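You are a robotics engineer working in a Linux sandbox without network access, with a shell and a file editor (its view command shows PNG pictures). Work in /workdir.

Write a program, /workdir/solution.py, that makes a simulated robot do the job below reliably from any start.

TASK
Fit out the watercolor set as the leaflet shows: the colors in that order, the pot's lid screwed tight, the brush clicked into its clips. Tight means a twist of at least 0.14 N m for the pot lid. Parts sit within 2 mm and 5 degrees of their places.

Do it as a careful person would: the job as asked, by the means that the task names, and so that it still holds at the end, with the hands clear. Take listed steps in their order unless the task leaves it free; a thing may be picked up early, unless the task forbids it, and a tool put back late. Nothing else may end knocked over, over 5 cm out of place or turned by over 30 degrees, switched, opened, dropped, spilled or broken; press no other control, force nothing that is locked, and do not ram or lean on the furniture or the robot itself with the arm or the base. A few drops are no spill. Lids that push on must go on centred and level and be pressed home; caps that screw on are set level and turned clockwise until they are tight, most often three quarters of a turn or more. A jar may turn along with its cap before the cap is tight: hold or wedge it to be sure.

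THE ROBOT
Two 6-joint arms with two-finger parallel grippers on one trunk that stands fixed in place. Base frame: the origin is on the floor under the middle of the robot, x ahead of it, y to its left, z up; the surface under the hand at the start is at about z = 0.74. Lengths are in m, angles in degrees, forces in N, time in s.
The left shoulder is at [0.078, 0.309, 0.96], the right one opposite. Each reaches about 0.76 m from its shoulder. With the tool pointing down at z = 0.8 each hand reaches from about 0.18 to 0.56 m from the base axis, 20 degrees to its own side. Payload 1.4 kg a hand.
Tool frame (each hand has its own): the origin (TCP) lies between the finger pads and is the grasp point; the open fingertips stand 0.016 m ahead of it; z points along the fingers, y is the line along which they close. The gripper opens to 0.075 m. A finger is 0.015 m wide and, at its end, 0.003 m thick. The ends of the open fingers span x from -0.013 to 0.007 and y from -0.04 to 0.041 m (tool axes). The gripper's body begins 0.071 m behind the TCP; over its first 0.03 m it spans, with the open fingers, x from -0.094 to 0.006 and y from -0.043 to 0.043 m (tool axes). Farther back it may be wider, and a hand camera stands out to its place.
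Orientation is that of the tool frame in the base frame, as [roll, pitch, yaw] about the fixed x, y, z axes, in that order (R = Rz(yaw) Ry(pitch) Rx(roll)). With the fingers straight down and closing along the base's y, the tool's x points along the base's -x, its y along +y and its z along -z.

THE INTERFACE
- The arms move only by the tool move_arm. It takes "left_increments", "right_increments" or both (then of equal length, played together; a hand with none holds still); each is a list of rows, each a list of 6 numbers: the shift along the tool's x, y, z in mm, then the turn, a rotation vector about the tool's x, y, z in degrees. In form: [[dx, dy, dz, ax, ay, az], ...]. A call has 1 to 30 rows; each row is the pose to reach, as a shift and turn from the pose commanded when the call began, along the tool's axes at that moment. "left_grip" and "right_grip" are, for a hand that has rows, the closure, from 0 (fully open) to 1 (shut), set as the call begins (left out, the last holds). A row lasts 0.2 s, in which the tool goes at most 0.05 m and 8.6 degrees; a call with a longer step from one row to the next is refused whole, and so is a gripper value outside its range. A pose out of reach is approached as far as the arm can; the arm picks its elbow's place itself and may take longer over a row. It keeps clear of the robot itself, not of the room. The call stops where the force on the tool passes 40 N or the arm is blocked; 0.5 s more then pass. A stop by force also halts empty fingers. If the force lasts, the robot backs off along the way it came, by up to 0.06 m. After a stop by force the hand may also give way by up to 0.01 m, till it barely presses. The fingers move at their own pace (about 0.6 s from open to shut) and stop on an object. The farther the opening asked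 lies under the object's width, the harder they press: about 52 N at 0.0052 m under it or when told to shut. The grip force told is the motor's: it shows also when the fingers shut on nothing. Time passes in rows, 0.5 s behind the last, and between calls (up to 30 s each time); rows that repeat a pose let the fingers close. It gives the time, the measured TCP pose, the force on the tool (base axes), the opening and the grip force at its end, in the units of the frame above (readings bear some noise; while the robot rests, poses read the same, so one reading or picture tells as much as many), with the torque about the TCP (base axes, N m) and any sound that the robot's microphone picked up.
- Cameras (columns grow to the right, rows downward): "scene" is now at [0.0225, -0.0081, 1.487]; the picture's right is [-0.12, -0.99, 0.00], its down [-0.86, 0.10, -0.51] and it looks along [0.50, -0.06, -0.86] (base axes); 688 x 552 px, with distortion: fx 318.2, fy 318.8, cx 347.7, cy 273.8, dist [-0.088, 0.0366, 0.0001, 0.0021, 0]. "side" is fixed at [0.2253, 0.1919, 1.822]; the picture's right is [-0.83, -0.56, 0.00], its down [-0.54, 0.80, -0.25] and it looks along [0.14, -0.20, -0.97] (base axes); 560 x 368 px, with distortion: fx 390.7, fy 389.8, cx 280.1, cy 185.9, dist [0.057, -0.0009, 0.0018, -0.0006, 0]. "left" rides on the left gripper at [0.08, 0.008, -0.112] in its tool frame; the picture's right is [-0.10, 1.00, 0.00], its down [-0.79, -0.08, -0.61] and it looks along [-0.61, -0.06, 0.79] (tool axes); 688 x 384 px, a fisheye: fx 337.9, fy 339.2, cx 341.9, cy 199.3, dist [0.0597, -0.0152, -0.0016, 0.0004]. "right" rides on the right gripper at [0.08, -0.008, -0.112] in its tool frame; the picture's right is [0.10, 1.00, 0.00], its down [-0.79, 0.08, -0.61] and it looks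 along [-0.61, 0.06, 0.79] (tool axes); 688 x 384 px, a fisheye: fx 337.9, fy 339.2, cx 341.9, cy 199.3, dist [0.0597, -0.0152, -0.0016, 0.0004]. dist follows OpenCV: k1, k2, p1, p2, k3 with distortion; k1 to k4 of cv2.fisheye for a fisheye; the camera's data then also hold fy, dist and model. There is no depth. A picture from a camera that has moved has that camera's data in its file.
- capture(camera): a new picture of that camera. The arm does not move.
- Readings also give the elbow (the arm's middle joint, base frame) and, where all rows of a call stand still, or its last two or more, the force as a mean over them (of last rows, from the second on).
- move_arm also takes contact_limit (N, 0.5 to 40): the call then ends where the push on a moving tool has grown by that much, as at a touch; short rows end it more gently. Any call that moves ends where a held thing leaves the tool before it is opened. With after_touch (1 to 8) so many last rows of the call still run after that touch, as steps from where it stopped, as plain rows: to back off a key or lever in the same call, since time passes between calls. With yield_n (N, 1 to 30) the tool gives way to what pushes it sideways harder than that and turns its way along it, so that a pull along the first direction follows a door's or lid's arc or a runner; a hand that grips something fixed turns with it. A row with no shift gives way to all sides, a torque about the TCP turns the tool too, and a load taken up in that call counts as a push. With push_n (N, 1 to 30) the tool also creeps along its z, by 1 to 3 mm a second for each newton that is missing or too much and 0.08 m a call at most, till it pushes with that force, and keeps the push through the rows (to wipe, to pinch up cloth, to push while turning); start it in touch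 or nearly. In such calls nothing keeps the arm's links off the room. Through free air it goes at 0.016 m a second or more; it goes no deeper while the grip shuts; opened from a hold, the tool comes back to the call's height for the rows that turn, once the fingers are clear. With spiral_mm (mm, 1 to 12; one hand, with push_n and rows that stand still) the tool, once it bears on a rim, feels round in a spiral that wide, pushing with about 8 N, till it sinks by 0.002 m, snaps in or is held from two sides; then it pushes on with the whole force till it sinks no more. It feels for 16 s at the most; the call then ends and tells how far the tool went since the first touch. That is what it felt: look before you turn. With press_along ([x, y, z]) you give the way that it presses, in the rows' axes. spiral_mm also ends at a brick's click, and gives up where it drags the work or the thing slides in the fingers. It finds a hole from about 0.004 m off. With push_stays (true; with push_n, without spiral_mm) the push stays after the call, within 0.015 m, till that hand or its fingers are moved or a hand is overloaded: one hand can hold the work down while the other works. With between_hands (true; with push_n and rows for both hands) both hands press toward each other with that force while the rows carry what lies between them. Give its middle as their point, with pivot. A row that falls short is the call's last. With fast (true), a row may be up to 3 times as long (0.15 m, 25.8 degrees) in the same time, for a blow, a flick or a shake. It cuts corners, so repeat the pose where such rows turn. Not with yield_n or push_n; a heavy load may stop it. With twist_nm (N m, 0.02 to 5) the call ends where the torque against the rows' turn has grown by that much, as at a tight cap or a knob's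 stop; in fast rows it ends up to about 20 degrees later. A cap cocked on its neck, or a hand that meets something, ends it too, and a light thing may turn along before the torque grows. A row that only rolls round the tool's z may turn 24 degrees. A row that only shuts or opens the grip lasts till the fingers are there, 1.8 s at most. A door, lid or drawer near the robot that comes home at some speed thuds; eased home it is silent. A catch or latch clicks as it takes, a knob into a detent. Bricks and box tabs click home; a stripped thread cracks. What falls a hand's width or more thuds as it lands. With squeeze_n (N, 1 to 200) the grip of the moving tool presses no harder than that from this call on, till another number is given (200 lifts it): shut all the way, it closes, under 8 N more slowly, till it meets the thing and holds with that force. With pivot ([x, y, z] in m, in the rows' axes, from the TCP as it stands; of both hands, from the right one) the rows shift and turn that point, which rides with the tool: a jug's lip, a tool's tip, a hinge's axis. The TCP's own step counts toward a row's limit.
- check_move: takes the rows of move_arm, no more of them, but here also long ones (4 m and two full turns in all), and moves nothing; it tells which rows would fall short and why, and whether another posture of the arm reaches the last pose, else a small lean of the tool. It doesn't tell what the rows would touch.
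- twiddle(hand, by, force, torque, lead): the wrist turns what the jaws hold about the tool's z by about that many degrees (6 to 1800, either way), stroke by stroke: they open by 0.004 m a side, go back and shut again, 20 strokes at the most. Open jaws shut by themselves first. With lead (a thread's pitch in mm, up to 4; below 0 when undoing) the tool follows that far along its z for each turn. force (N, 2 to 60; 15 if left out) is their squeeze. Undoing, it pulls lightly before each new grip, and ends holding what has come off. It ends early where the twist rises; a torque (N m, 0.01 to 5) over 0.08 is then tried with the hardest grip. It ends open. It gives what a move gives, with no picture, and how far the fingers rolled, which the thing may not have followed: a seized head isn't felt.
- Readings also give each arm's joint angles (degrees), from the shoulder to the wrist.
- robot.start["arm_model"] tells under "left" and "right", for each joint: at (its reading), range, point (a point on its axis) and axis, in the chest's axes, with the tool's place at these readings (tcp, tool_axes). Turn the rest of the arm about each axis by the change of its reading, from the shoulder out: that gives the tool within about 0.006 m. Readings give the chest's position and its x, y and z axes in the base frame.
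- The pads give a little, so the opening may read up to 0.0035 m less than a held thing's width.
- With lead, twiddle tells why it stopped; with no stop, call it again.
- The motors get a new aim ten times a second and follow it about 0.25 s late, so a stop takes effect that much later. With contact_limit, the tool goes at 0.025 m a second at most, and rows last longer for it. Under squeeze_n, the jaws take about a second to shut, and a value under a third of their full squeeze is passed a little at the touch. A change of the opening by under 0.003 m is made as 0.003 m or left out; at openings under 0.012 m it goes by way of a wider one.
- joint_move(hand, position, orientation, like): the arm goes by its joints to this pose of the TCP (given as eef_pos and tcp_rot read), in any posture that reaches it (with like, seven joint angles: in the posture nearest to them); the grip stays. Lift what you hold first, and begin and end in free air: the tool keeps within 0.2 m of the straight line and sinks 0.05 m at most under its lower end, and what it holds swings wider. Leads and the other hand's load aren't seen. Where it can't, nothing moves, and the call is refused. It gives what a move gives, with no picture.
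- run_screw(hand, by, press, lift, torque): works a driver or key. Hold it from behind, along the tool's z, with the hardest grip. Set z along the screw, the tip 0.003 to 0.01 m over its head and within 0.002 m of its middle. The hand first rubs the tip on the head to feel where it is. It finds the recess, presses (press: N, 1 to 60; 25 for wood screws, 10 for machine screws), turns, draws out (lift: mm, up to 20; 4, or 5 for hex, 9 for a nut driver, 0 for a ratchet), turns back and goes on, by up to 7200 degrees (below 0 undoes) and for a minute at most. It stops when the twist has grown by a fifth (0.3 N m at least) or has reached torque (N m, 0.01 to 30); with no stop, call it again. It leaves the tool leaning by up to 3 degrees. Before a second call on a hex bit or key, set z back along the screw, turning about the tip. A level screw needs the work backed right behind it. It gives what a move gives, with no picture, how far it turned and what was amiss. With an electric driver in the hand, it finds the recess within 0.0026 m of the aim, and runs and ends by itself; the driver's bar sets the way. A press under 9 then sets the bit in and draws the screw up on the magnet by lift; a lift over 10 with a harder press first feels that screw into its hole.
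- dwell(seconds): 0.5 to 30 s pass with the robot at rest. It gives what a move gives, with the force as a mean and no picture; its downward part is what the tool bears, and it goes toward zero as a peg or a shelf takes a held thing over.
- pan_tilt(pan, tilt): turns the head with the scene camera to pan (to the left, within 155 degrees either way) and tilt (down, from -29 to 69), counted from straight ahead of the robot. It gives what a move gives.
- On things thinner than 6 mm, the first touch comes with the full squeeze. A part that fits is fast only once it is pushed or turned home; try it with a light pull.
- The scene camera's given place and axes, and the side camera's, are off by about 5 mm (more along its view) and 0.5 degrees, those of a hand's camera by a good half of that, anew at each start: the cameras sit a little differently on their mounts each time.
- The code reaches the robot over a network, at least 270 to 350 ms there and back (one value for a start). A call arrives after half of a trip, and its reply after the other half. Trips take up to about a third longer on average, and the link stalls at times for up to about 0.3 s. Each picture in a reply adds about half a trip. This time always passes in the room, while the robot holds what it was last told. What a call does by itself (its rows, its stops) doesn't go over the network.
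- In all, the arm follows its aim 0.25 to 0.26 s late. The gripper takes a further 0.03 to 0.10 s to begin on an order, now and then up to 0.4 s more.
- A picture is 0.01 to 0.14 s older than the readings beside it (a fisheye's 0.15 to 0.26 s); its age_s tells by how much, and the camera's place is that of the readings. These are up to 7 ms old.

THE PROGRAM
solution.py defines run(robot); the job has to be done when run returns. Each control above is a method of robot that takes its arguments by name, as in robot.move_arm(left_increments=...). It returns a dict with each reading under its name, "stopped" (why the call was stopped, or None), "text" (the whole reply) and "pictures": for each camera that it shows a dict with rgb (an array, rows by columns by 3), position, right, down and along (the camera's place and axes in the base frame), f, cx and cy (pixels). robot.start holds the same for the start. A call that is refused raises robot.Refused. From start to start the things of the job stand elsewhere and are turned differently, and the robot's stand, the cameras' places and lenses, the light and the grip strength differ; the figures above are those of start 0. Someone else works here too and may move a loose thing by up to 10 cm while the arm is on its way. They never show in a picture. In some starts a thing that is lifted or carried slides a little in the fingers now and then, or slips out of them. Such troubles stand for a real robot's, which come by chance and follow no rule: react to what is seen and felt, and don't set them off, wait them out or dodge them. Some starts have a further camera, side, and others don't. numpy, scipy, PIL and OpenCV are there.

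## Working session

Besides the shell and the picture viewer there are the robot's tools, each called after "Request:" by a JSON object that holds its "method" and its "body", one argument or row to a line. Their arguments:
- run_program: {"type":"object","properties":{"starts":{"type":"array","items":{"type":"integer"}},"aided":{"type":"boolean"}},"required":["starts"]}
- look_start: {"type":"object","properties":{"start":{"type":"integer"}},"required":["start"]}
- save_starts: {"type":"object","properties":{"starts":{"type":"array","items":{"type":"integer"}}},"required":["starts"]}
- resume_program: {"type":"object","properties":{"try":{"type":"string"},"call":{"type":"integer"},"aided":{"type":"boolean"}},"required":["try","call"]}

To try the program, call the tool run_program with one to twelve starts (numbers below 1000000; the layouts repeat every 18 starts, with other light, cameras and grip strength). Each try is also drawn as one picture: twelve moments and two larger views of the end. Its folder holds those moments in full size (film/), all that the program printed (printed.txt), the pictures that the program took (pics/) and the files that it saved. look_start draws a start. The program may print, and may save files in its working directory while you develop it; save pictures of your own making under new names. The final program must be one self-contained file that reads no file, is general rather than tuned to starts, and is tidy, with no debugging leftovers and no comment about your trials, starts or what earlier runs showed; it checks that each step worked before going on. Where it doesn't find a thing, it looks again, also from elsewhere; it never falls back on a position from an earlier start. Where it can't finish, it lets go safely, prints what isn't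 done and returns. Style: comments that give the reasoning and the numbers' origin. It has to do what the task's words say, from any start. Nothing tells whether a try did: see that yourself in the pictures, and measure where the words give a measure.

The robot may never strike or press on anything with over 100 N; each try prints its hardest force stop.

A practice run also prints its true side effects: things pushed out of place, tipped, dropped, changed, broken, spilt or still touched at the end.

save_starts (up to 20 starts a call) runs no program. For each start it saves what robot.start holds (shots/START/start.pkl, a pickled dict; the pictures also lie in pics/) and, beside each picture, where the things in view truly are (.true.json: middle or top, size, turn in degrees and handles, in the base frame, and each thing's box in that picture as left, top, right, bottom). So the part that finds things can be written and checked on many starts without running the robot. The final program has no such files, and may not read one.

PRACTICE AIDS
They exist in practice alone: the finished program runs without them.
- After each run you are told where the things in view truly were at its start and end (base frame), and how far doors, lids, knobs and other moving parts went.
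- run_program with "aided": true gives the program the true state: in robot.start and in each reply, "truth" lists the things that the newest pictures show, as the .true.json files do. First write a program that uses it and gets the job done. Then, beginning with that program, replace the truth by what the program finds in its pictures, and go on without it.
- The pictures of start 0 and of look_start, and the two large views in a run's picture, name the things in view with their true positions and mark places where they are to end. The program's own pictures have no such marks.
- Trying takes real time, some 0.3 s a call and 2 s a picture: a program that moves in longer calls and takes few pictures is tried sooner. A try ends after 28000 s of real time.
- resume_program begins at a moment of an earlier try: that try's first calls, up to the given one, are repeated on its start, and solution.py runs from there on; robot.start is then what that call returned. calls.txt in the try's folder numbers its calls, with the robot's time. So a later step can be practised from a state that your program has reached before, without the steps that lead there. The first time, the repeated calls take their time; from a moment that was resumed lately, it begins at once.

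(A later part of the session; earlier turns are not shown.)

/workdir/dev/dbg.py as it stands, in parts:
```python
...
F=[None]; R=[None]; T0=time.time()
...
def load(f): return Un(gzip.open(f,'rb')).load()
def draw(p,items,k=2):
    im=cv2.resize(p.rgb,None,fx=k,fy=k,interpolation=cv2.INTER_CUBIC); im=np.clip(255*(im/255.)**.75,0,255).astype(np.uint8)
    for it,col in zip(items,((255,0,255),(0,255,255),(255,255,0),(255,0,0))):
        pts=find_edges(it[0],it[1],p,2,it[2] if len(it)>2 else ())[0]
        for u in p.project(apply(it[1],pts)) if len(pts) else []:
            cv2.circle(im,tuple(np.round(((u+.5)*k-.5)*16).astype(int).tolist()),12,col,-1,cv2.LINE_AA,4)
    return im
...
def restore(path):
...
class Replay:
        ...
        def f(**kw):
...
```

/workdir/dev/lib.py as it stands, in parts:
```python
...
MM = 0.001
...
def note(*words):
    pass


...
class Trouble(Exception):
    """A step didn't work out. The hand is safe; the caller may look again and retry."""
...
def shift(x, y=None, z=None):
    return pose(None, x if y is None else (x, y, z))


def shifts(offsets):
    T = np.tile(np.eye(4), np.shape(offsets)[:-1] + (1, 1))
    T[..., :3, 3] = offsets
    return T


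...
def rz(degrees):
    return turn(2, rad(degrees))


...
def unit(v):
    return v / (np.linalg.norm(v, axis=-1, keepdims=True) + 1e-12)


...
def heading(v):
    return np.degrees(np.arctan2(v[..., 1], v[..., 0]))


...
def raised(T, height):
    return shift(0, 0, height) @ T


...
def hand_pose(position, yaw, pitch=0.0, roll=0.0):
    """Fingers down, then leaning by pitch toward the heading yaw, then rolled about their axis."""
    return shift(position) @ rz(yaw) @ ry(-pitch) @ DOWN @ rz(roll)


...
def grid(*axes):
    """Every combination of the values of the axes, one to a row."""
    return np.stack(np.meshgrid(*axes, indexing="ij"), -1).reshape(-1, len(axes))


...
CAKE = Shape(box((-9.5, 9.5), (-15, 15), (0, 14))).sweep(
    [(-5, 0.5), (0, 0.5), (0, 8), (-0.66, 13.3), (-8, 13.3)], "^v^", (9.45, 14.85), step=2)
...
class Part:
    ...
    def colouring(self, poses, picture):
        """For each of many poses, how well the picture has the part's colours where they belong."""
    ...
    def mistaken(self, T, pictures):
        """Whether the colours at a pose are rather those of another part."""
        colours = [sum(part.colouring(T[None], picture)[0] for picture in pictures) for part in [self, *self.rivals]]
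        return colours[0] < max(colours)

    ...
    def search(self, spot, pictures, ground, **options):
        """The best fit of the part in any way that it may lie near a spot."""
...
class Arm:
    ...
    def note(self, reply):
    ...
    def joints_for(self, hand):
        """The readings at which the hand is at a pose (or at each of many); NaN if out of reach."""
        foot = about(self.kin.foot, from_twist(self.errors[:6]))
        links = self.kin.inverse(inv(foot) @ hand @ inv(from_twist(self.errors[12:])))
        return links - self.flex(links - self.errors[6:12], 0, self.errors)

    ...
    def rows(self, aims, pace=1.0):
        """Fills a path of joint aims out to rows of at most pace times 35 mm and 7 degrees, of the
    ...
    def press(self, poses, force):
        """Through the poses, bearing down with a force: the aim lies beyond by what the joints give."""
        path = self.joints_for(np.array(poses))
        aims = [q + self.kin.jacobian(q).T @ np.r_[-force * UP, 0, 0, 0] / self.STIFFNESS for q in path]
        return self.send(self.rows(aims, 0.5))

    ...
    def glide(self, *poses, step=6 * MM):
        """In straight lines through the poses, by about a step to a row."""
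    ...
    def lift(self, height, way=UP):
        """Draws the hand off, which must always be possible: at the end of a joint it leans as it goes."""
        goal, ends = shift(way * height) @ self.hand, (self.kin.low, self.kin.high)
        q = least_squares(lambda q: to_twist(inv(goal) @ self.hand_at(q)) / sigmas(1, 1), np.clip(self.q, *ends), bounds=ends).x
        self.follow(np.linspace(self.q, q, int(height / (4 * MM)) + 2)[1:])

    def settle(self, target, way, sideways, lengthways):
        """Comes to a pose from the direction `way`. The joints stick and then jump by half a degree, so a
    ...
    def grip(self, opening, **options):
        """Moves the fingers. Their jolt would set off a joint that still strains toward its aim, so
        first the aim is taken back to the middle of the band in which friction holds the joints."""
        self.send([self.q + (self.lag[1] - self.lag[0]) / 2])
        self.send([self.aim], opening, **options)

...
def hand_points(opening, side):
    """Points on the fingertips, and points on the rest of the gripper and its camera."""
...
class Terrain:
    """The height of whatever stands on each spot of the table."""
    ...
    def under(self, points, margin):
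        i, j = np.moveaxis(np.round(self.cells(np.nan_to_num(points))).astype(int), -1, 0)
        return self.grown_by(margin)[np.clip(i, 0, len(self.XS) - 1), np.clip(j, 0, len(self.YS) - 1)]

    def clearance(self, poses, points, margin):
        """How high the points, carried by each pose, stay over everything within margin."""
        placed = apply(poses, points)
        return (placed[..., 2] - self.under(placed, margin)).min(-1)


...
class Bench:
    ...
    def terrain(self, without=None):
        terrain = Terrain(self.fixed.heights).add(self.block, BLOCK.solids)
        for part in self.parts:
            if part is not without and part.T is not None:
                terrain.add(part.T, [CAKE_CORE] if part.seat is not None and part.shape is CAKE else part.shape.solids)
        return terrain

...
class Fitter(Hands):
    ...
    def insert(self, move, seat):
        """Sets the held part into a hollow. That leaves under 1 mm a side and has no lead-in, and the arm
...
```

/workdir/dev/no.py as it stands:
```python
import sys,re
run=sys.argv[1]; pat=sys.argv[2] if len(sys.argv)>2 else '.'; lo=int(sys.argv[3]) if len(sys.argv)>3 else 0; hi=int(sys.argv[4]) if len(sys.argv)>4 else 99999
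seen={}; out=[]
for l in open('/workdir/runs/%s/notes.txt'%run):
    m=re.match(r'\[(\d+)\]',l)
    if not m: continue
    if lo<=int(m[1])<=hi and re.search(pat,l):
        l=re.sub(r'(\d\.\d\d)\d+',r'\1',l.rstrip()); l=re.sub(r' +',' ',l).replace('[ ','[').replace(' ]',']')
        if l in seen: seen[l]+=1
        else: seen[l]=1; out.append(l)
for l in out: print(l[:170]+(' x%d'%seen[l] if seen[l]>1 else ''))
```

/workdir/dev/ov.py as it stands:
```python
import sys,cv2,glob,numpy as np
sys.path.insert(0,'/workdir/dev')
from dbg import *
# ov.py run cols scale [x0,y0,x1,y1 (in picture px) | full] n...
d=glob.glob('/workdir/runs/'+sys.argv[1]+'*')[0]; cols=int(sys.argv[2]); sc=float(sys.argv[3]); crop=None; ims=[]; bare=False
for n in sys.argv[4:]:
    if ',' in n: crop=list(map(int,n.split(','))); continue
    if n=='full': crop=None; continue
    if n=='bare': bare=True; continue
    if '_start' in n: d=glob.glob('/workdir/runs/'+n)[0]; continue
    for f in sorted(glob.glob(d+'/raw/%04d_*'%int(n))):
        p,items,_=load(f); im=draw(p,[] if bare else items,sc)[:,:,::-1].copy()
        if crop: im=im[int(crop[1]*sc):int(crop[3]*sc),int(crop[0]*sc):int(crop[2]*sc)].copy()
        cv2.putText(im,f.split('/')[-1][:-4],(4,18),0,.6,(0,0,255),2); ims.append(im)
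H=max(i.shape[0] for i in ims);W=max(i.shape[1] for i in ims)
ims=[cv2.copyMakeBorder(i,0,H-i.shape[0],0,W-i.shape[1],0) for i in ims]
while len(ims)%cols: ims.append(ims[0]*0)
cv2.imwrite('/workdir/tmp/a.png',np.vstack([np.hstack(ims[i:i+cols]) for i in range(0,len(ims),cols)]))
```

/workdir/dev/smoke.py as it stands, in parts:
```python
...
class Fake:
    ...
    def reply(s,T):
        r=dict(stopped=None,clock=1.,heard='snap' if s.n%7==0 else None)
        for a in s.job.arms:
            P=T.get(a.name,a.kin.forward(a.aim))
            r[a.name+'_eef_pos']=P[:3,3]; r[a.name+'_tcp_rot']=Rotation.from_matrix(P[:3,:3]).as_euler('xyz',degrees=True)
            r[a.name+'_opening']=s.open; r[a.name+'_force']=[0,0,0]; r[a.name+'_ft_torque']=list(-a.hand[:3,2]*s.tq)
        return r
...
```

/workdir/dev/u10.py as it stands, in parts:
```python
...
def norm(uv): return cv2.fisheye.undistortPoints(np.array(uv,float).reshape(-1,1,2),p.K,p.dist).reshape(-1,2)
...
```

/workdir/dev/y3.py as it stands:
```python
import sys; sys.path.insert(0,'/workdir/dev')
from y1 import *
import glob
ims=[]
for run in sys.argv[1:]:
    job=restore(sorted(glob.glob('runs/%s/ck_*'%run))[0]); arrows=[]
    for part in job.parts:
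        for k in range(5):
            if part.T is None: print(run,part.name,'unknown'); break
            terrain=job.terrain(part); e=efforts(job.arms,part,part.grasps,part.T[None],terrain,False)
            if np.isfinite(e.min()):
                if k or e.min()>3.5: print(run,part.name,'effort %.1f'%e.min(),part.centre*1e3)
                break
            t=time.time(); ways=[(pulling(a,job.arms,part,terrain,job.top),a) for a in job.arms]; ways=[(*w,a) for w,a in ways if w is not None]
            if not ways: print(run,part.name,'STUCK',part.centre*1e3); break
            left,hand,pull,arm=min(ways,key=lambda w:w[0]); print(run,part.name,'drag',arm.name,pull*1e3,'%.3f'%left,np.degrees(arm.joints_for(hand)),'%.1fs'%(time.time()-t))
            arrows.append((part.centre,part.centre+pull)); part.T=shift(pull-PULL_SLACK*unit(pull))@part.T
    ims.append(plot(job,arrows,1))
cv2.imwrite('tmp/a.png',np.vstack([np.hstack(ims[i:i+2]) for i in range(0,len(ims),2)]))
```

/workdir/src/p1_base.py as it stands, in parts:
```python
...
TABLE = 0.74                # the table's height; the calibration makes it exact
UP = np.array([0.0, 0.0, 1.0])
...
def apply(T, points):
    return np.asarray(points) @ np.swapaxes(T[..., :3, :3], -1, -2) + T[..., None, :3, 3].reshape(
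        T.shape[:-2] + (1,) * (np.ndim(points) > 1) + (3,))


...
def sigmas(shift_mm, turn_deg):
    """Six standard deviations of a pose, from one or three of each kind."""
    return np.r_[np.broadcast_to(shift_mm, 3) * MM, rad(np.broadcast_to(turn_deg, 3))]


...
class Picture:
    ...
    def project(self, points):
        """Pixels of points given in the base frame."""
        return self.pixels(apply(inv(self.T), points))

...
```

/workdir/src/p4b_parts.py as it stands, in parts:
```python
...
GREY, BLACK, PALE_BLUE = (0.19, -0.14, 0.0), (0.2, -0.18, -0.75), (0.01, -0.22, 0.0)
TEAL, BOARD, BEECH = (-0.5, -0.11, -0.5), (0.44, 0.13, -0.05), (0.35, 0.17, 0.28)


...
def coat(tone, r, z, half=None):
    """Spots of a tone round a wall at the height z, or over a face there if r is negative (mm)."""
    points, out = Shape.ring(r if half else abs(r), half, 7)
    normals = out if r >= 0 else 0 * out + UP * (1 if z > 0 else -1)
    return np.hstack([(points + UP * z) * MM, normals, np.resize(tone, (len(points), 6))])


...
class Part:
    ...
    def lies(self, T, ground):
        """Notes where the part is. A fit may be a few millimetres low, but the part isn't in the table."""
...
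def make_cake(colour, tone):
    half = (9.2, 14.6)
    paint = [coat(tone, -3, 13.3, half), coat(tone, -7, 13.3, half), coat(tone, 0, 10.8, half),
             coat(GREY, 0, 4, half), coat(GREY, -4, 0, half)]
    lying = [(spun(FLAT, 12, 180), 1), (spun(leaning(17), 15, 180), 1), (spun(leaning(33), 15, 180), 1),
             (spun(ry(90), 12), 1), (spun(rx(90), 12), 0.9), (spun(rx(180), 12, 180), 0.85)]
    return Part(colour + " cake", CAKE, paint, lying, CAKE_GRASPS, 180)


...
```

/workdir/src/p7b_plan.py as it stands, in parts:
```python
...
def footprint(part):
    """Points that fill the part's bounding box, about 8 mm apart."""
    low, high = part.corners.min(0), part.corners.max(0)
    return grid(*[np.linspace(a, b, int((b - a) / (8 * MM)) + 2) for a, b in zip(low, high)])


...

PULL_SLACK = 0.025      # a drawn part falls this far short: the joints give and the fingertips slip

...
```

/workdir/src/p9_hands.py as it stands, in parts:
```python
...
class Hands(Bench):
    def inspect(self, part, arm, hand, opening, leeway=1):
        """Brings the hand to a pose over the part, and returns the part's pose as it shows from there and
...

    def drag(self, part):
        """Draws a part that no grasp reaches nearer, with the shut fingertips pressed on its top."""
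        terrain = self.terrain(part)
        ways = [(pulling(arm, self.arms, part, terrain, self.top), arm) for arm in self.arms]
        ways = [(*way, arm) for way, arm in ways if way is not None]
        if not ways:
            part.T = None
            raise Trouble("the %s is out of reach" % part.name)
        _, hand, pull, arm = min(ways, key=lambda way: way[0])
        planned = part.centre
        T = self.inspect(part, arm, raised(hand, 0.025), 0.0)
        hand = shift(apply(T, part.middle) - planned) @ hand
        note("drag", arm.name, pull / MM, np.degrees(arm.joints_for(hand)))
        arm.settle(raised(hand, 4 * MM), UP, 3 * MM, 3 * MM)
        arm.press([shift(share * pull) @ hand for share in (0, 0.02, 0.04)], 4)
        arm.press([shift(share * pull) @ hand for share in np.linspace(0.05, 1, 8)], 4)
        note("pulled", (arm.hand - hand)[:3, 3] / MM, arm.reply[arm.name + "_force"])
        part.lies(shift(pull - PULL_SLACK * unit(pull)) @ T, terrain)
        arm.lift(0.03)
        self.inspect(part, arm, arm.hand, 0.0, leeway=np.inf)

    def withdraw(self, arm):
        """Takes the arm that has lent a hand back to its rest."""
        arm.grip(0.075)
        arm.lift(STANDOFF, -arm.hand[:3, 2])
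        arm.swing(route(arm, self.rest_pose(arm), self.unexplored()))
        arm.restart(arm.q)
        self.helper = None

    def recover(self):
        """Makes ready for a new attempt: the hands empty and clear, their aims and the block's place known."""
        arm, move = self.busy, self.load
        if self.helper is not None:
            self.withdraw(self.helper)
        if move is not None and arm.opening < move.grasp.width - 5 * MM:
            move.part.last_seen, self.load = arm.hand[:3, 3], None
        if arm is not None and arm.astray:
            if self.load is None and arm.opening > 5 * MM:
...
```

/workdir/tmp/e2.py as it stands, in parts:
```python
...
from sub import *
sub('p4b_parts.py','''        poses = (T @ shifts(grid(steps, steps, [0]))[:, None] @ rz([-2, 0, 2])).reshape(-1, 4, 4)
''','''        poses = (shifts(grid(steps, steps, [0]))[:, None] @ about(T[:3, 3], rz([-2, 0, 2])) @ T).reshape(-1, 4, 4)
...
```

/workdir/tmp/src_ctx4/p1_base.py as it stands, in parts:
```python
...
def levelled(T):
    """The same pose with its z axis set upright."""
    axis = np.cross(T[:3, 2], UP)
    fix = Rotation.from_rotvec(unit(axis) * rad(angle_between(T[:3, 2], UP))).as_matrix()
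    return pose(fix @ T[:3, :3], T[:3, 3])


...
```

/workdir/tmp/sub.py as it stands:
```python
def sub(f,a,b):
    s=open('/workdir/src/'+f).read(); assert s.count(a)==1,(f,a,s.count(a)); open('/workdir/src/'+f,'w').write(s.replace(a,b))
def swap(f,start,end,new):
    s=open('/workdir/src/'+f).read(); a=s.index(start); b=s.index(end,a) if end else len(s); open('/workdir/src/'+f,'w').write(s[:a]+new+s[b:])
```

```bash
cd /workdir && cat dev/y1.py; python dev/y1.py runs/028_start55/ck_0120.pkl runs/028_start66/ck_0107.pkl; cp tmp/a.png tmp/b.png; python dev/no.py 028_start55 "locate|TROUBLE" 244 400 | cut -c1-200 | head; python dev/ov.py 028_start55 4 0.65 246 248 250 252 028_start66 157 159 161 163
```

```text
import sys; sys.path.insert(0,'/workdir/dev')
from dbg import *
F[0]=sys.stdout
def plot(job,extra=[],k=3):
    t=job.terrain(); h=t.heights
    im=cv2.applyColorMap(np.clip((h-.74)/.05*255,0,255).astype(np.uint8),cv2.COLORMAP_VIRIDIS); im[~job.top]//=2; im[~job.top]+=60
    im=cv2.resize(im,None,fx=k,fy=k,interpolation=cv2.INTER_NEAREST)
    P=lambda p:tuple(int(v) for v in (t.cells(np.array(p))*k)[::-1])
    for a in job.arms:
        for r in (.55,.6,.65): cv2.circle(im,P(a.kin.foot),int(r/t.CELL*k),(255,255,255),1)
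    for a,b in extra: cv2.arrowedLine(im,P(a),P(b),(0,0,255),2)
    return im[50*k:440*k,130*k:670*k][::-1,::-1]
if __name__=='__main__':
    ims=[plot(restore(p),k=1) for p in sys.argv[1:]]
    cv2.imwrite('tmp/a.png',np.vstack([np.hstack(ims[i:i+2]) for i in range(0,len(ims),2)]))
[252] locate purple cake None None x3
[285] locate rack 0.80 [570.3 163.1 745.2]
[285] locate yellow cake 0.74 [495. 139.2 747.4]
[285] locate orange cake 0.73 [388.5 13.3 739.7]
[285] locate red cake 0.77 [499.4 191.7 748.5]
[285] locate pink cake 0.77 [354.9 -238.5 738.5]
[285] locate purple cake None None x3
[285] locate blue cake 0.79 [520.3 90.6 747.6]
[285] locate green cake 0.81 [513.8 246.5 748.2]
[285] locate brown cake 0.73 [391.1 -73. 739.3]
```

View /workdir/tmp/a.png

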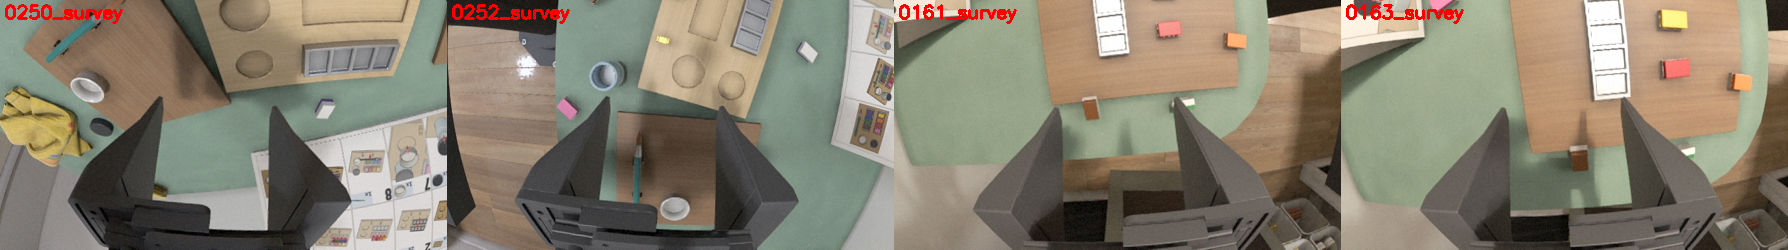

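View /workdir/tmp/b.png

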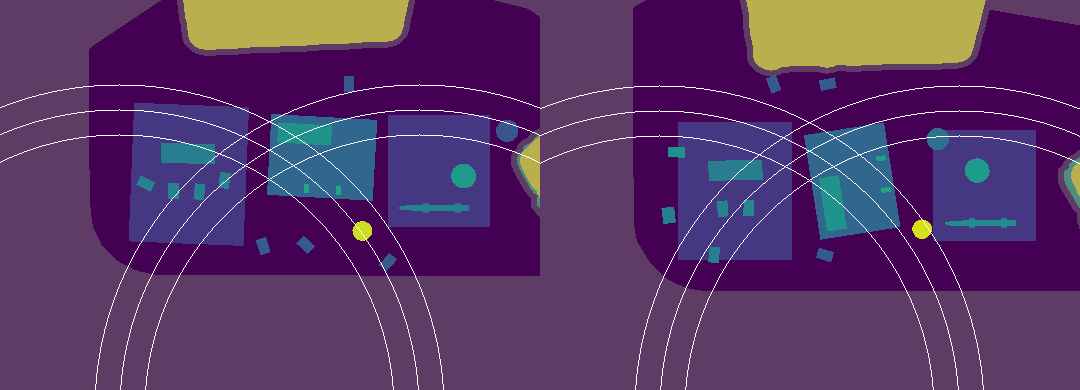

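```bash
cd /workdir && cat > dev/z2.py <<'E'
import sys,glob; sys.path.insert(0,'/workdir/dev')
from dbg import *
F[0]=sys.stdout
job=restore('/workdir/runs/028_start55/ck_0120.pkl')
pics=[load(f)[0] for f in sorted(glob.glob('runs/028_start55/raw/*survey*')) if 244<int(f.split('/')[-1][:4])<=252]
allp=[load(f)[0] for f in sorted(glob.glob('runs/028_start55/raw/*survey*')) if 252<int(f.split('/')[-1][:4])<=285]
part=job.rows[1][0]; part.T=None
ground=job.terrain()
for P in (pics,allp):
  spot=np.array([.708,-.105,TABLE])
  worth=np.array([p.worth(spot[None]+.015*UP)[0] for p in P]); print(worth*10)
  views=[P[i] for i in np.argsort(-worth)[:5] if worth[i]>=.25*worth.max()]
  fit=part.search(spot,views,ground,wobble=sigmas(1.5,.3)); print(fit.merit,fit.support,fit.T[:3,3]*1e3,fit.T[:3,2])
  fit=part.levelled(fit,views,ground,wobble=sigmas(1.5,.3)); print(fit.merit,fit.support,fit.T[:3,3]*1e3,fit.T[:3,2],[part.colouring(fit.T[None],p)[0] for p in views])
  keep_=part.lying; part.lying=keep_[-1:]
  fit=part.search(spot,views,ground,wobble=sigmas(1.5,.3)); print('ud',fit.merit,fit.support,fit.T[:3,3]*1e3,fit.T[:3,2],[round(part.colouring(fit.T[None],p)[0],2) for p in views],part.mistaken(fit.T,views))
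  part.lying=keep_
  ims=[]
  for p in views:
    u=p.project(apply(fit.T,part.middle)[None])[0].astype(int); im=draw(p,[(CAKE,fit.T)],6); im0=draw(p,[],6)
    im=cv2.copyMakeBorder(im,200,200,200,200,0);im0=cv2.copyMakeBorder(im0,200,200,200,200,0)
    ims.append(np.vstack([i[u[1]*6+50:u[1]*6+350,u[0]*6+50:u[0]*6+350,::-1] for i in (im,im0)]))
  if P is pics: cv2.imwrite('tmp/a.png',np.hstack(ims))
E
python dev/z2.py; sed -n 1,252p src/p1_base.py | grep -n "def tones" -A22
```

```text
[4.5 6.  4.1 5.3]
0.36975837690460056 0.8875592281972305 [ 705.9 -116.4  754.9] [ 0. -0. -1.]
0.4334014577352642 0.8882284171609047 [ 705.8 -116.4  755. ] [ 0. -0. -1.] [np.float64(0.27229622736319586), np.float64(0.04025708831445515), np.float64(0.24166611175856903), np.float64(0.29167480399332846)]
ud 0.36975837690460056 0.8875592281972305 [ 705.9 -116.4  754.9] [ 0. -0. -1.] [np.float64(0.28), np.float64(0.04), np.float64(0.25), np.float64(0.29)] False
[3.4 3.6 0.  0.  0.  1.7 1.6 1.9 0.  2.5 0.  1.5 1.3 0. ]
0.2024790998768827 0.8048448451942997 [ 706.7 -117.1  751.8] [ 0. -0. -1.]
0.23978464963072335 0.8056577373291497 [ 706.5 -117.2  751.9] [ 0. -0. -1.] [np.float64(0.11824763759124501), np.float64(0.06705117780745443), np.float64(0.07101187859988198), np.float64(0.017114728881384662), np.float64(0.08340524810159133)]
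ud 0.2024790998768827 0.8048448451942997 [ 706.7 -117.1  751.8] [ 0. -0. -1.] [np.float64(0.12), np.float64(0.07), np.float64(0.07), np.float64(0.02), np.float64(0.08)] False
220:    def tones_at(self, pixels):
221-        return tones(sample(self.smooth, pixels)) - self.green
222-
223-    @cached_property
224-    def grain(self):
225-        """Edge strength (0 to 1) times the cosine and sine of twice its direction, for each pixel."""
226-        light = np.log(cv2.GaussianBlur(self.smooth, (0, 0), 0.8) + 15)
227-        gx, gy = (cv2.Sobel(light, cv2.CV_32F, dx, 1 - dx) / 8 for dx in (1, 0))
228-        xx, yy, xy = (gx * gx).sum(2), (gy * gy).sum(2), (gx * gy).sum(2)
229-        return np.dstack([xx - yy, 2 * xy]) / (xx + yy + 0.05 ** 2)[..., None]
230-
231-    def cover(self, points, mask, grow=0):
232-        """Marks the convex hull of points (camera's frame) in a mask."""
233-        hull = cv2.convexHull(np.round(np.clip(self.pixels(points), -2000, 2000) * 8).astype(np.int32))
234-        cv2.fillConvexPoly(mask, hull, 1, shift=3)
235-        if grow:
236-            cv2.polylines(mask, [hull], True, 1, 2 * grow, shift=3)
237-        return mask
238-
239-
240:def tones(rgb):
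241-    """Log red over green, log green over blue and log lightness. Shadows hardly change the first two."""
242-    light = np.log(np.maximum(rgb, 0) + 3.0)
243-    return np.stack([light[..., 0] - light[..., 1], light[..., 1] - light[..., 2], light.mean(-1)], -1)
244-
245-
246-def sample(image, pixels, method=cv2.INTER_LINEAR):
247-    """The image's values at pixels (any shape, last axis u, v)."""
248-    flat = pixels.reshape(-1, 2).astype(np.float32)
249-    count = len(flat)
250-    grid = np.resize(flat, (count // 512 + 1, 512, 2))      # remap wants a 2-D map of modest size
251-    values = cv2.remap(image, grid, None, method, borderMode=cv2.BORDER_REPLICATE)
252-    return values.reshape(-1, *image.shape[2:])[:count].reshape(pixels.shape[:-1] + image.shape[2:])
```

View /workdir/tmp/a.png

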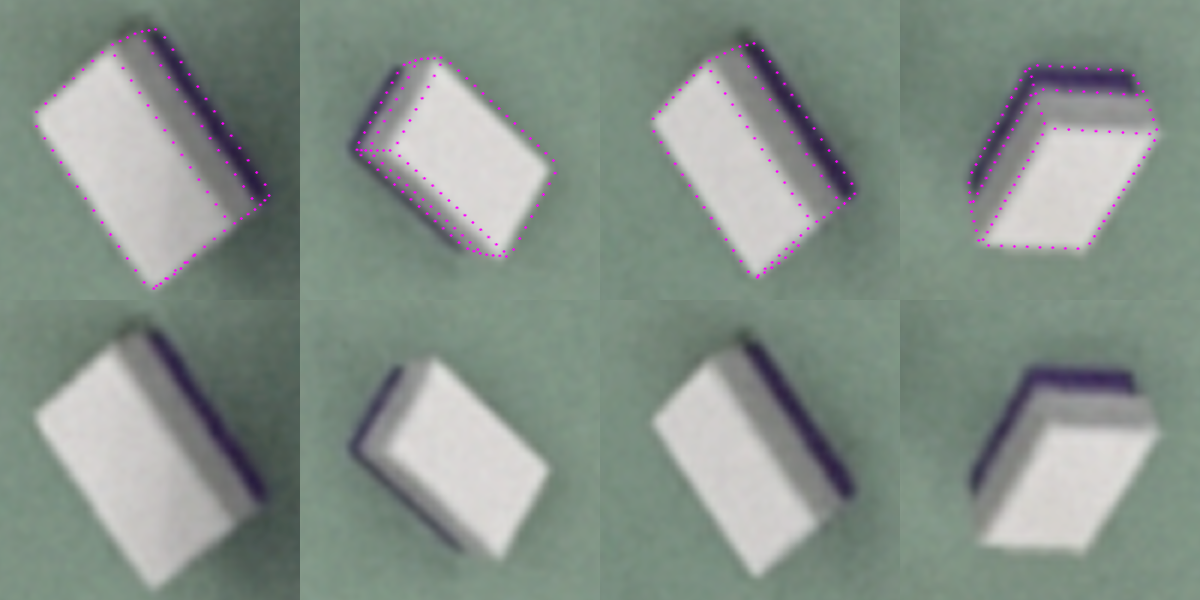

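```bash
cd /workdir && cat > tmp/e1.py <<'E'
import sys; sys.path.insert(0,'tmp')
from sub import *
sub('p4b_parts.py',"TEAL, BOARD, BEECH = (-0.5, -0.11, -0.5), (0.44, 0.13, -0.05), (0.35, 0.17, 0.28)",
"TEAL, BOARD, BEECH = (-0.5, -0.11, -0.5), (0.44, 0.13, -0.05), (0.35, 0.17, 0.28)\nWHITE = (0.19, -0.14, 0.4)")
sub('p4b_parts.py',"coat(GREY, -4, 0, half)]","coat(WHITE, -4, 0, half)]")
swap('p7b_plan.py','PULL_SLACK = ',None,'''def drawing_hands(arm, part, opening):
    """Poses of the hand for drawing a part: open fingers to both sides of it, 3 mm over its foot, or
    shut fingertips on its top. Rolled on its side, the hand can lean farther and so reach farther."""
    corners, outward = apply(part.T, part.corners), unit((part.centre - arm.kin.foot) * (1, 1, 0))
    if opening:
        short, yaw, pitch, roll = grid((0, 4 * MM, 8 * MM), (-10, 0, 10), np.arange(40, 55, 2), [0]).T
        spots, level = part.centre - short[:, None] * outward, corners[:, 2].min() + 3 * MM
    else:
        short, yaw, pitch, roll = grid([0], np.arange(-30, 31, 10), np.arange(20, 69, 3), np.arange(-105, 106, 15)).T
        # A long part is drawn by its nearer end.
        ends = apply(part.T, part.middle + np.outer((-1, 1), np.maximum(np.ptp(part.corners, axis=0) / 2 - 0.028, 0)))
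        spots, level = ends[np.argmin(ends @ outward)], corners[:, 2].max()
    hands = hand_pose((0, 0, 0), heading(outward) + yaw, pitch, roll)
    tips = apply(hands, hand_points(0, arm.side)[0])
    hands[:, :3, 3] = spots * (1, 1, 0) + level * UP - tips[np.arange(len(hands)), tips[..., 2].argmin(1)]
    return hands, short


def drawing(arm, arms, part, opening, terrain, top):
    """How an arm can draw a part that lies too far off: the cost, the hand's pose and the pull.
    None if it can't bring it nearer to either arm."""
    hands, short = drawing_hands(arm, part, opening)
    tips, body = hand_points(opening, arm.side)
    able = (arm.kin.room(arm.joints_for(hands)) > -2) & (terrain.clearance(hands, tips, 2 * MM) > 0)
    hands, short = hands[able], short[able]

    def remoteness(point):
        """Within 0.6 m of an arm's foot there are grasps enough."""
        return max(min(np.linalg.norm((point - other.kin.foot)[:2]) for other in arms), 0.6)

    edge, foot = Terrain(np.where(top, terrain.heights, 1)), apply(part.T, part.corners)[:, 2].min()
    best = None
    for way, length in grid(np.arange(0, 360, 7.5), (0.02, 0.035, 0.05, 0.07, 0.1, 0.14, 0.18, 0.23)) if len(hands) else []:
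        along = rz(way)[:3, 0]
        gain = remoteness(part.centre) - remoteness(part.centre + length * along)
        cost, steps = 0.12 * length - gain, shifts(np.linspace(0.15, 1, 7)[:, None] * length * along)
        if gain < 6 * MM or best is not None and cost >= best[0]:
            continue
        if edge.under(apply(steps @ part.T, footprint(part)), 2 * MM).max() > foot + 4 * MM:
            continue
        # Under the fingertips a part falls 25 mm short, for the joints give and the fingertips slip.
        steps = shifts(np.linspace(0, 1, 6)[:, None] * (length + (0.005 if opening else 0.025)) * along)
        room = np.minimum(arm.kin.room(arm.joints_for(hands)), arm.kin.room(arm.joints_for(steps[-1] @ hands)))
        clear = np.min([np.minimum(terrain.clearance(step @ hands, body, 4 * MM),
                                   99 * terrain.clearance(step @ hands, tips, 2 * MM)) for step in steps], 0)
        ease = np.where((room > -2) & (clear > 3 * MM), np.minimum(room, clear / MM) - 0.6 * short / MM, -np.inf)
        if np.isfinite(ease.max()):
            best = cost, hands[ease.argmax()], length * along, steps[-1, :3, 3]
    return best
''')
swap('p9_hands.py','    def drag(self, part):','    def withdraw(','''    def drag(self, part):
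        """Draws a part that no grasp reaches nearer. A cake would tip over under the fingertips, so it is
        pinched however it lies, which also turns it to face the arm."""
        terrain = self.terrain(part)
        for opening in (0.05, 0) if part.shape is CAKE else (0,):
            ways = [(drawing(arm, self.arms, part, opening, terrain, self.top), arm) for arm in self.arms]
            ways = [(*way, arm) for way, arm in ways if way is not None]
            if ways:
                break
        else:
            part.T = None
            raise Trouble("the %s is out of reach" % part.name)
        _, hand, gain, pull, arm = min(ways, key=lambda way: way[0])
        planned = part.centre
        T = self.inspect(part, arm, raised(hand, 0.03), opening)
        hand = shift(apply(T, part.middle) - planned) @ hand
        note("drag", arm.name, opening, pull / MM, np.degrees(arm.joints_for(hand)))
        if opening:
            arm.settle(hand, UP, 3 * MM, 2 * MM)
            arm.grip(0.0, squeeze_n=part.squeeze)
            note("pinched", arm.opening)
            arm.glide(raised(hand, 2 * MM), shift(pull) @ raised(hand, 2 * MM), shift(gain) @ hand)
            arm.grip(opening)
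        else:
            arm.settle(raised(hand, 4 * MM), UP, 3 * MM, 3 * MM)
            arm.press([shift(share * pull) @ hand for share in (0, 0.02, 0.04)], 4)
            arm.press([shift(share * pull) @ hand for share in np.linspace(0.05, 1, 8)], 4)
        note("pulled", (arm.hand - hand)[:3, 3] / MM, arm.reply[arm.name + "_force"])
        part.lies(shift(gain) @ T, terrain)
        arm.lift(0.03)
        try:
            self.inspect(part, arm, arm.hand, opening, leeway=np.inf)
        finally:
            # If it hasn't come along, it is looked for from the middle of the way.
            part.last_seen = part.last_seen - gain / 2 * (part.T is None)

''')
E
python tmp/e1.py && python build.py && python dev/z2.py; sed -i 's/ways=\[(pulling(a,job.arms,part,terrain,job.top),a) for a in job.arms\]/ways=[(drawing(a,job.arms,part,.05*(part.shape is CAKE),terrain,job.top),a) for a in job.arms]/; s/left,hand,pull,arm=/left,hand,pull,_,arm=/; s/part.T=shift(pull-PULL_SLACK\*unit(pull))@part.T/part.T=shift(pull)@part.T/' dev/y3.py; python dev/y3.py 028_start55 028_start66 028_start73 028_start85 028_start67 028_start60
```

```text
2584 lines
[4.5 6.  4.1 5.3]
0.41049091740175675 0.8882945811575331 [ 705.8 -116.4  754.9] [ 0. -0. -1.]
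0.4825035551814451 0.8877484736941755 [ 705.8 -116.4  755. ] [ 0. -0. -1.] [np.float64(0.3387768779624143), np.float64(0.05461277341327542), np.float64(0.3037884415852945), np.float64(0.35181128933080913)]
ud 0.41049091740175675 0.8882945811575331 [ 705.8 -116.4  754.9] [ 0. -0. -1.] [np.float64(0.34), np.float64(0.05), np.float64(0.31), np.float64(0.35)] False
[3.4 3.6 0.  0.  0.  1.7 1.6 1.9 0.  2.5 0.  1.5 1.3 0. ]
0.22340986644348687 0.8048448451942997 [ 706.7 -117.1  751.8] [ 0. -0. -1.]
0.2643907227172133 0.806104684291309 [ 706.4 -117.2  751.9] [ 0. -0. -1.] [np.float64(0.14958673858500113), np.float64(0.0832392880565169), np.float64(0.08414967760929885), np.float64(0.020577706240802247), np.float64(0.09602832908346755)]
ud 0.22340986644348687 0.8048448451942997 [ 706.7 -117.1  751.8] [ 0. -0. -1.] [np.float64(0.14), np.float64(0.08), np.float64(0.09), np.float64(0.02), np.float64(0.09)] False
028_start55 rack drag left [-26.8 -64.7   0. ] -0.040 [ 22.8  79.9  46.   -8.   69.8 -57.6] 1.0s
028_start55 rack effort 6.8 [694.6 -79.7 746.5]
028_start55 purple cake effort 6.4 [ 711.3 -159.3  747. ]
028_start55 lid effort 4.4 [ 617.1 -475.5  746.5]
028_start66 pink cake drag left [-30. 228.   0.] -0.041 [20.7 81.5 31.5 20.8 96.8  8.2] 0.1s
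028_start66 pink cake effort 2.4 [680.2 299.6 747. ]
028_start66 purple cake drag right [ -46.6 -173.9    0. ] -0.070 [25.  79.8 35.8 14.5 98.6  9.3] 0.1s
028_start66 purple cake effort 1.6 [ 664.1 -210.5  747. ]
028_start73 rack drag left [-26.8 -64.7   0. ] -0.039 [ 23.   80.   45.8  -7.9  70.4 -57.3] 1.0s
028_start73 rack effort 6.7 [714.5 -91.7 746.5]
028_start73 purple cake effort 6.5 [ 731.6 -169.6  747. ]
028_start85 rack drag left [-43.3  25.    0. ] -0.043 [ 22.4  77.   46.6   6.2  84.1 -96.5] 1.8s
028_start85 rack effort 6.2 [686.3  55.1 746.5]
028_start67 rack drag left [-42.6  55.5   0. ] -0.051 [ 19.6  76.5  47.7  -1.7  73.1 -57.7] 1.5s
028_start67 rack effort 3.7 [695.2  80.  746.5]
028_start60 pink cake STUCK [592.5 185.6 753.1]
```

```bash
cd /workdir && python dev/y1.py runs/028_start60/ck_0079.pkl runs/028_start85/ck_0079.pkl 2>&1 | tail -1; ls runs/028_start60/ck* runs/028_start85/ck*; python dev/no.py 028_start85 . 70 200 | cut -c1-190 | grep -v "settle\|locate"
```

```text
FileNotFoundError: [Errno 2] No such file or directory: 'runs/028_start85/ck_0079.pkl'
runs/028_start60/ck_0079.pkl
runs/028_start60/ck_0103.pkl
runs/028_start60/ck_0170.pkl
runs/028_start60/ck_0190.pkl
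runs/028_start60/ck_0219.pkl
runs/028_start85/ck_0081.pkl
runs/028_start85/ck_0354.pkl
runs/028_start85/ck_0380.pkl
runs/028_start85/ck_0416.pkl
[81] block 0.75 [576.2 14.2 740.] -89.94
[81] MARK rack real 298 clock 169.7
[86] inspect rack merit 0.77 0.70 [-1.5 0.8 -2.1 -0. 0. -0.5] foot 737.9
[86] drag left [-69.3 28.7 0.] [20.6 77.3 46.3 7.5 77. -103.5]
[92] pulled [-67.3 24.7 -6.7] [5.1, -2.1, 0.2]
[97] inspect rack merit 0.31 0.20 [-22.4 -29.5 9. 29.3 -8.3 57.4] foot 725.0
[97] TROUBLE the rack isn't where it was
[111] inspect rack merit 0.76 0.68 [-4. 1.1 -2.1 -0. 0. 0.] foot 737.9
[111] drag left [-69.3 28.7 0.] [20.7 76.7 47.4 6.9 77.2 -103.3]
[115] pulled [-68.9 25.4 -8.3] [5.6, -3.4, 0.2]
[120] inspect rack merit 0.28 0.23 [-12.5 -29.5 6.1 17.3 -19.8 63.3] foot 723.3
[120] TROUBLE the rack isn't where it was
[134] inspect rack merit 0.75 0.63 [-1.3 2.6 -2. -0. 0. -0.] foot 738.0
[134] drag left [-69.3 28.7 0.] [20.5 75.9 49.1 6. 77. -103.4]
[137] pulled [-66.5 24.3 -3.2] [4.7, -2.4, 1.5]
[142] inspect rack merit 0.74 0.68 [-1.1 4.4 -1.7 0. 0. 1.1] foot 738.3
[142] PLAN rack left w 53 lean 45 45 cost 12.0 last
[147] inspect rack merit 0.73 0.56 [-0.5 -2.3 -1.1 -0. 0. 0.6] foot 738.9
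[151] closed 40.3 of 53 [-6.7 0.2 -3.7 -0.2 -0.7 -0.3]
[154] TROUBLE the fingers don't get hold of the rack
[154] PLAN rack left w 53 lean 45 45 cost 14.5 last
[158] inspect rack merit 0.74 0.58 [1.2 -0.2 -1.1 0. 0. 0.2] foot 738.9
[161] closed 54.4 of 53 [-1.3 0.4 -2.6 0. -0. 0.2]
[162] in hand 0.53 0.43 [0.1 -0.1 -0.2 0.1 -1.2 -0.1]
[162] bite off -2.6 [-1. 0.1 2.6]
[163] costs [2.6 4.6 2.4 4.6 6.3 7.8 6.3 7.9]
[163] insert (-1, 1) 1
[165] in hand 0.67 0.57 [-0.7 0.5 0. 0.2 0.2 0.2]
[165] sight 0.41/332 [3.5 -2.4 -6.9 -0.9 -3.1 3.1]
[165] TROUBLE the block doesn't show where it was
[170] block 0.75 [561.4 16. 740.] -84.49
[172] left stopped: stopped in row 5 (left hand): the held thing left the tool; the commanded pose is now the measured one []
[172] TROUBLE the arm was stopped
[184] PLAN rack left w 38 lean 7 0 cost 5.5 [415. 25. 740.]
[189] inspect rack merit 0.70 0.67 [1.7 0.2 -3.3 -1.6 -0.2 -0.1] foot 736.2
[194] closed 37.8 of 38 [-0.1 -0.7 -1.2 0.2 -0.1 -0.1]
[195] in hand 0.58 0.54 [0. 0.1 -0. -0.1 0.1 -0.2]
[195] bite off -1.2 [0. -0. 1.2]
[198] in hand 0.65 0.51 [-0. 0. -0.3 -0. -0.3 0.]
```

```bash
cd /workdir && python dev/y1.py runs/028_start60/ck_0079.pkl runs/028_start85/ck_0081.pkl 2>&1 | tail -1; cp tmp/a.png tmp/b.png; python dev/no.py 028_start85 . 200 380 | cut -c1-170 | grep -v "settle\|locate\|in hand\|sight\|bite\|costs\|closed"; python dev/ov.py 028_start85 4 0.65 86 97 142 147 162 165
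```

```text
[202] PLAN rack left w 38 lean 8 8 cost 5.4 [415. 25. 740.]
[206] inspect rack merit 0.75 0.64 [-2.2 0.8 -1. 0. 0. -0.6] foot 739.0
[218] PLAN rack left w 38 lean 8 8 cost 5.4 [415. 25. 740.]
[222] inspect rack merit 0.74 0.64 [0.3 -0.8 -1.2 0. -0. -0.1] foot 739.4
[236] PLAN rack left w 38 lean 8 8 cost 5.4 [415. 25. 740.]
[241] inspect rack merit 0.74 0.62 [0.8 -0.5 -1.4 -0. -0. -0.3] foot 738.6
[253] PLAN rack left w 38 lean 8 8 cost 5.4 [415. 25. 740.]
[258] inspect rack merit 0.75 0.63 [0. -0.7 -1.1 -0. -0. -0.2] foot 738.9
[270] PLAN rack left w 38 lean 8 8 cost 5.4 [415. 25. 740.]
[275] inspect rack merit 0.77 0.67 [1.3 -0.7 -1.7 -0. -0. -0.2] foot 739.2
[289] PLAN rack left w 38 lean 8 8 cost 5.4 [415. 25. 740.]
[293] inspect rack merit 0.74 0.64 [-0.2 -0.6 -0.9 -0. -0. -0.1] foot 739.1
[304] PLAN rack left w 38 lean 8 8 cost 5.4 [415. 25. 740.]
[308] inspect rack merit 0.74 0.64 [0.1 -0.7 -0.7 -0. -0. 0.] foot 739.3
[320] PLAN rack left w 38 lean 8 8 cost 5.4 [415. 25. 740.]
[325] inspect rack merit 0.75 0.61 [-0.2 -0.2 -2.2 -0. -0. -0.3] foot 737.8
[337] PLAN rack left w 38 lean 8 8 cost 5.4 [415. 25. 740.]
[342] inspect rack merit 0.76 0.63 [-0. -0.1 -1.3 -0. -0. -0.1] foot 738.7
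[354] MARK pot real 1247 clock 792.0
[354] PLAN pot right w 38 lean 41 41 cost 5.1 last
[362] inspect pot merit 0.78 0.74 [0.8 0. 1.2 -0. -0. 0.] foot 741.2
[368] insert (1, 1) 1
[372] level [0.3 -0.5 1.6 -0.3 0.1 0.] [0.6, 0.5, 2.7]
[373] set [0.8 0.4 1.5] tilt 0
[373] TRUE pot [0.2 1.5 0.7] tilt 1 yaw 37.0 [0.75, 0.79]
[380] JUDGE pot seated 0.75/0.78 wrong 8 0.61 free 0.74/0.78 [0. 1.1 -0.2 -0.2 -0.1 0.] [-0.1 1.2 -0.2 -0.1 -0.1 2.]
[380] TRUE pot [0.2 1.5 0.7] tilt 0 yaw 37.0 [0.75, 0.79]
[380] MARK lid real 1331 clock 849.6
[380] PLAN lid right w 43 lean 30 30 cost 3.5 last
```

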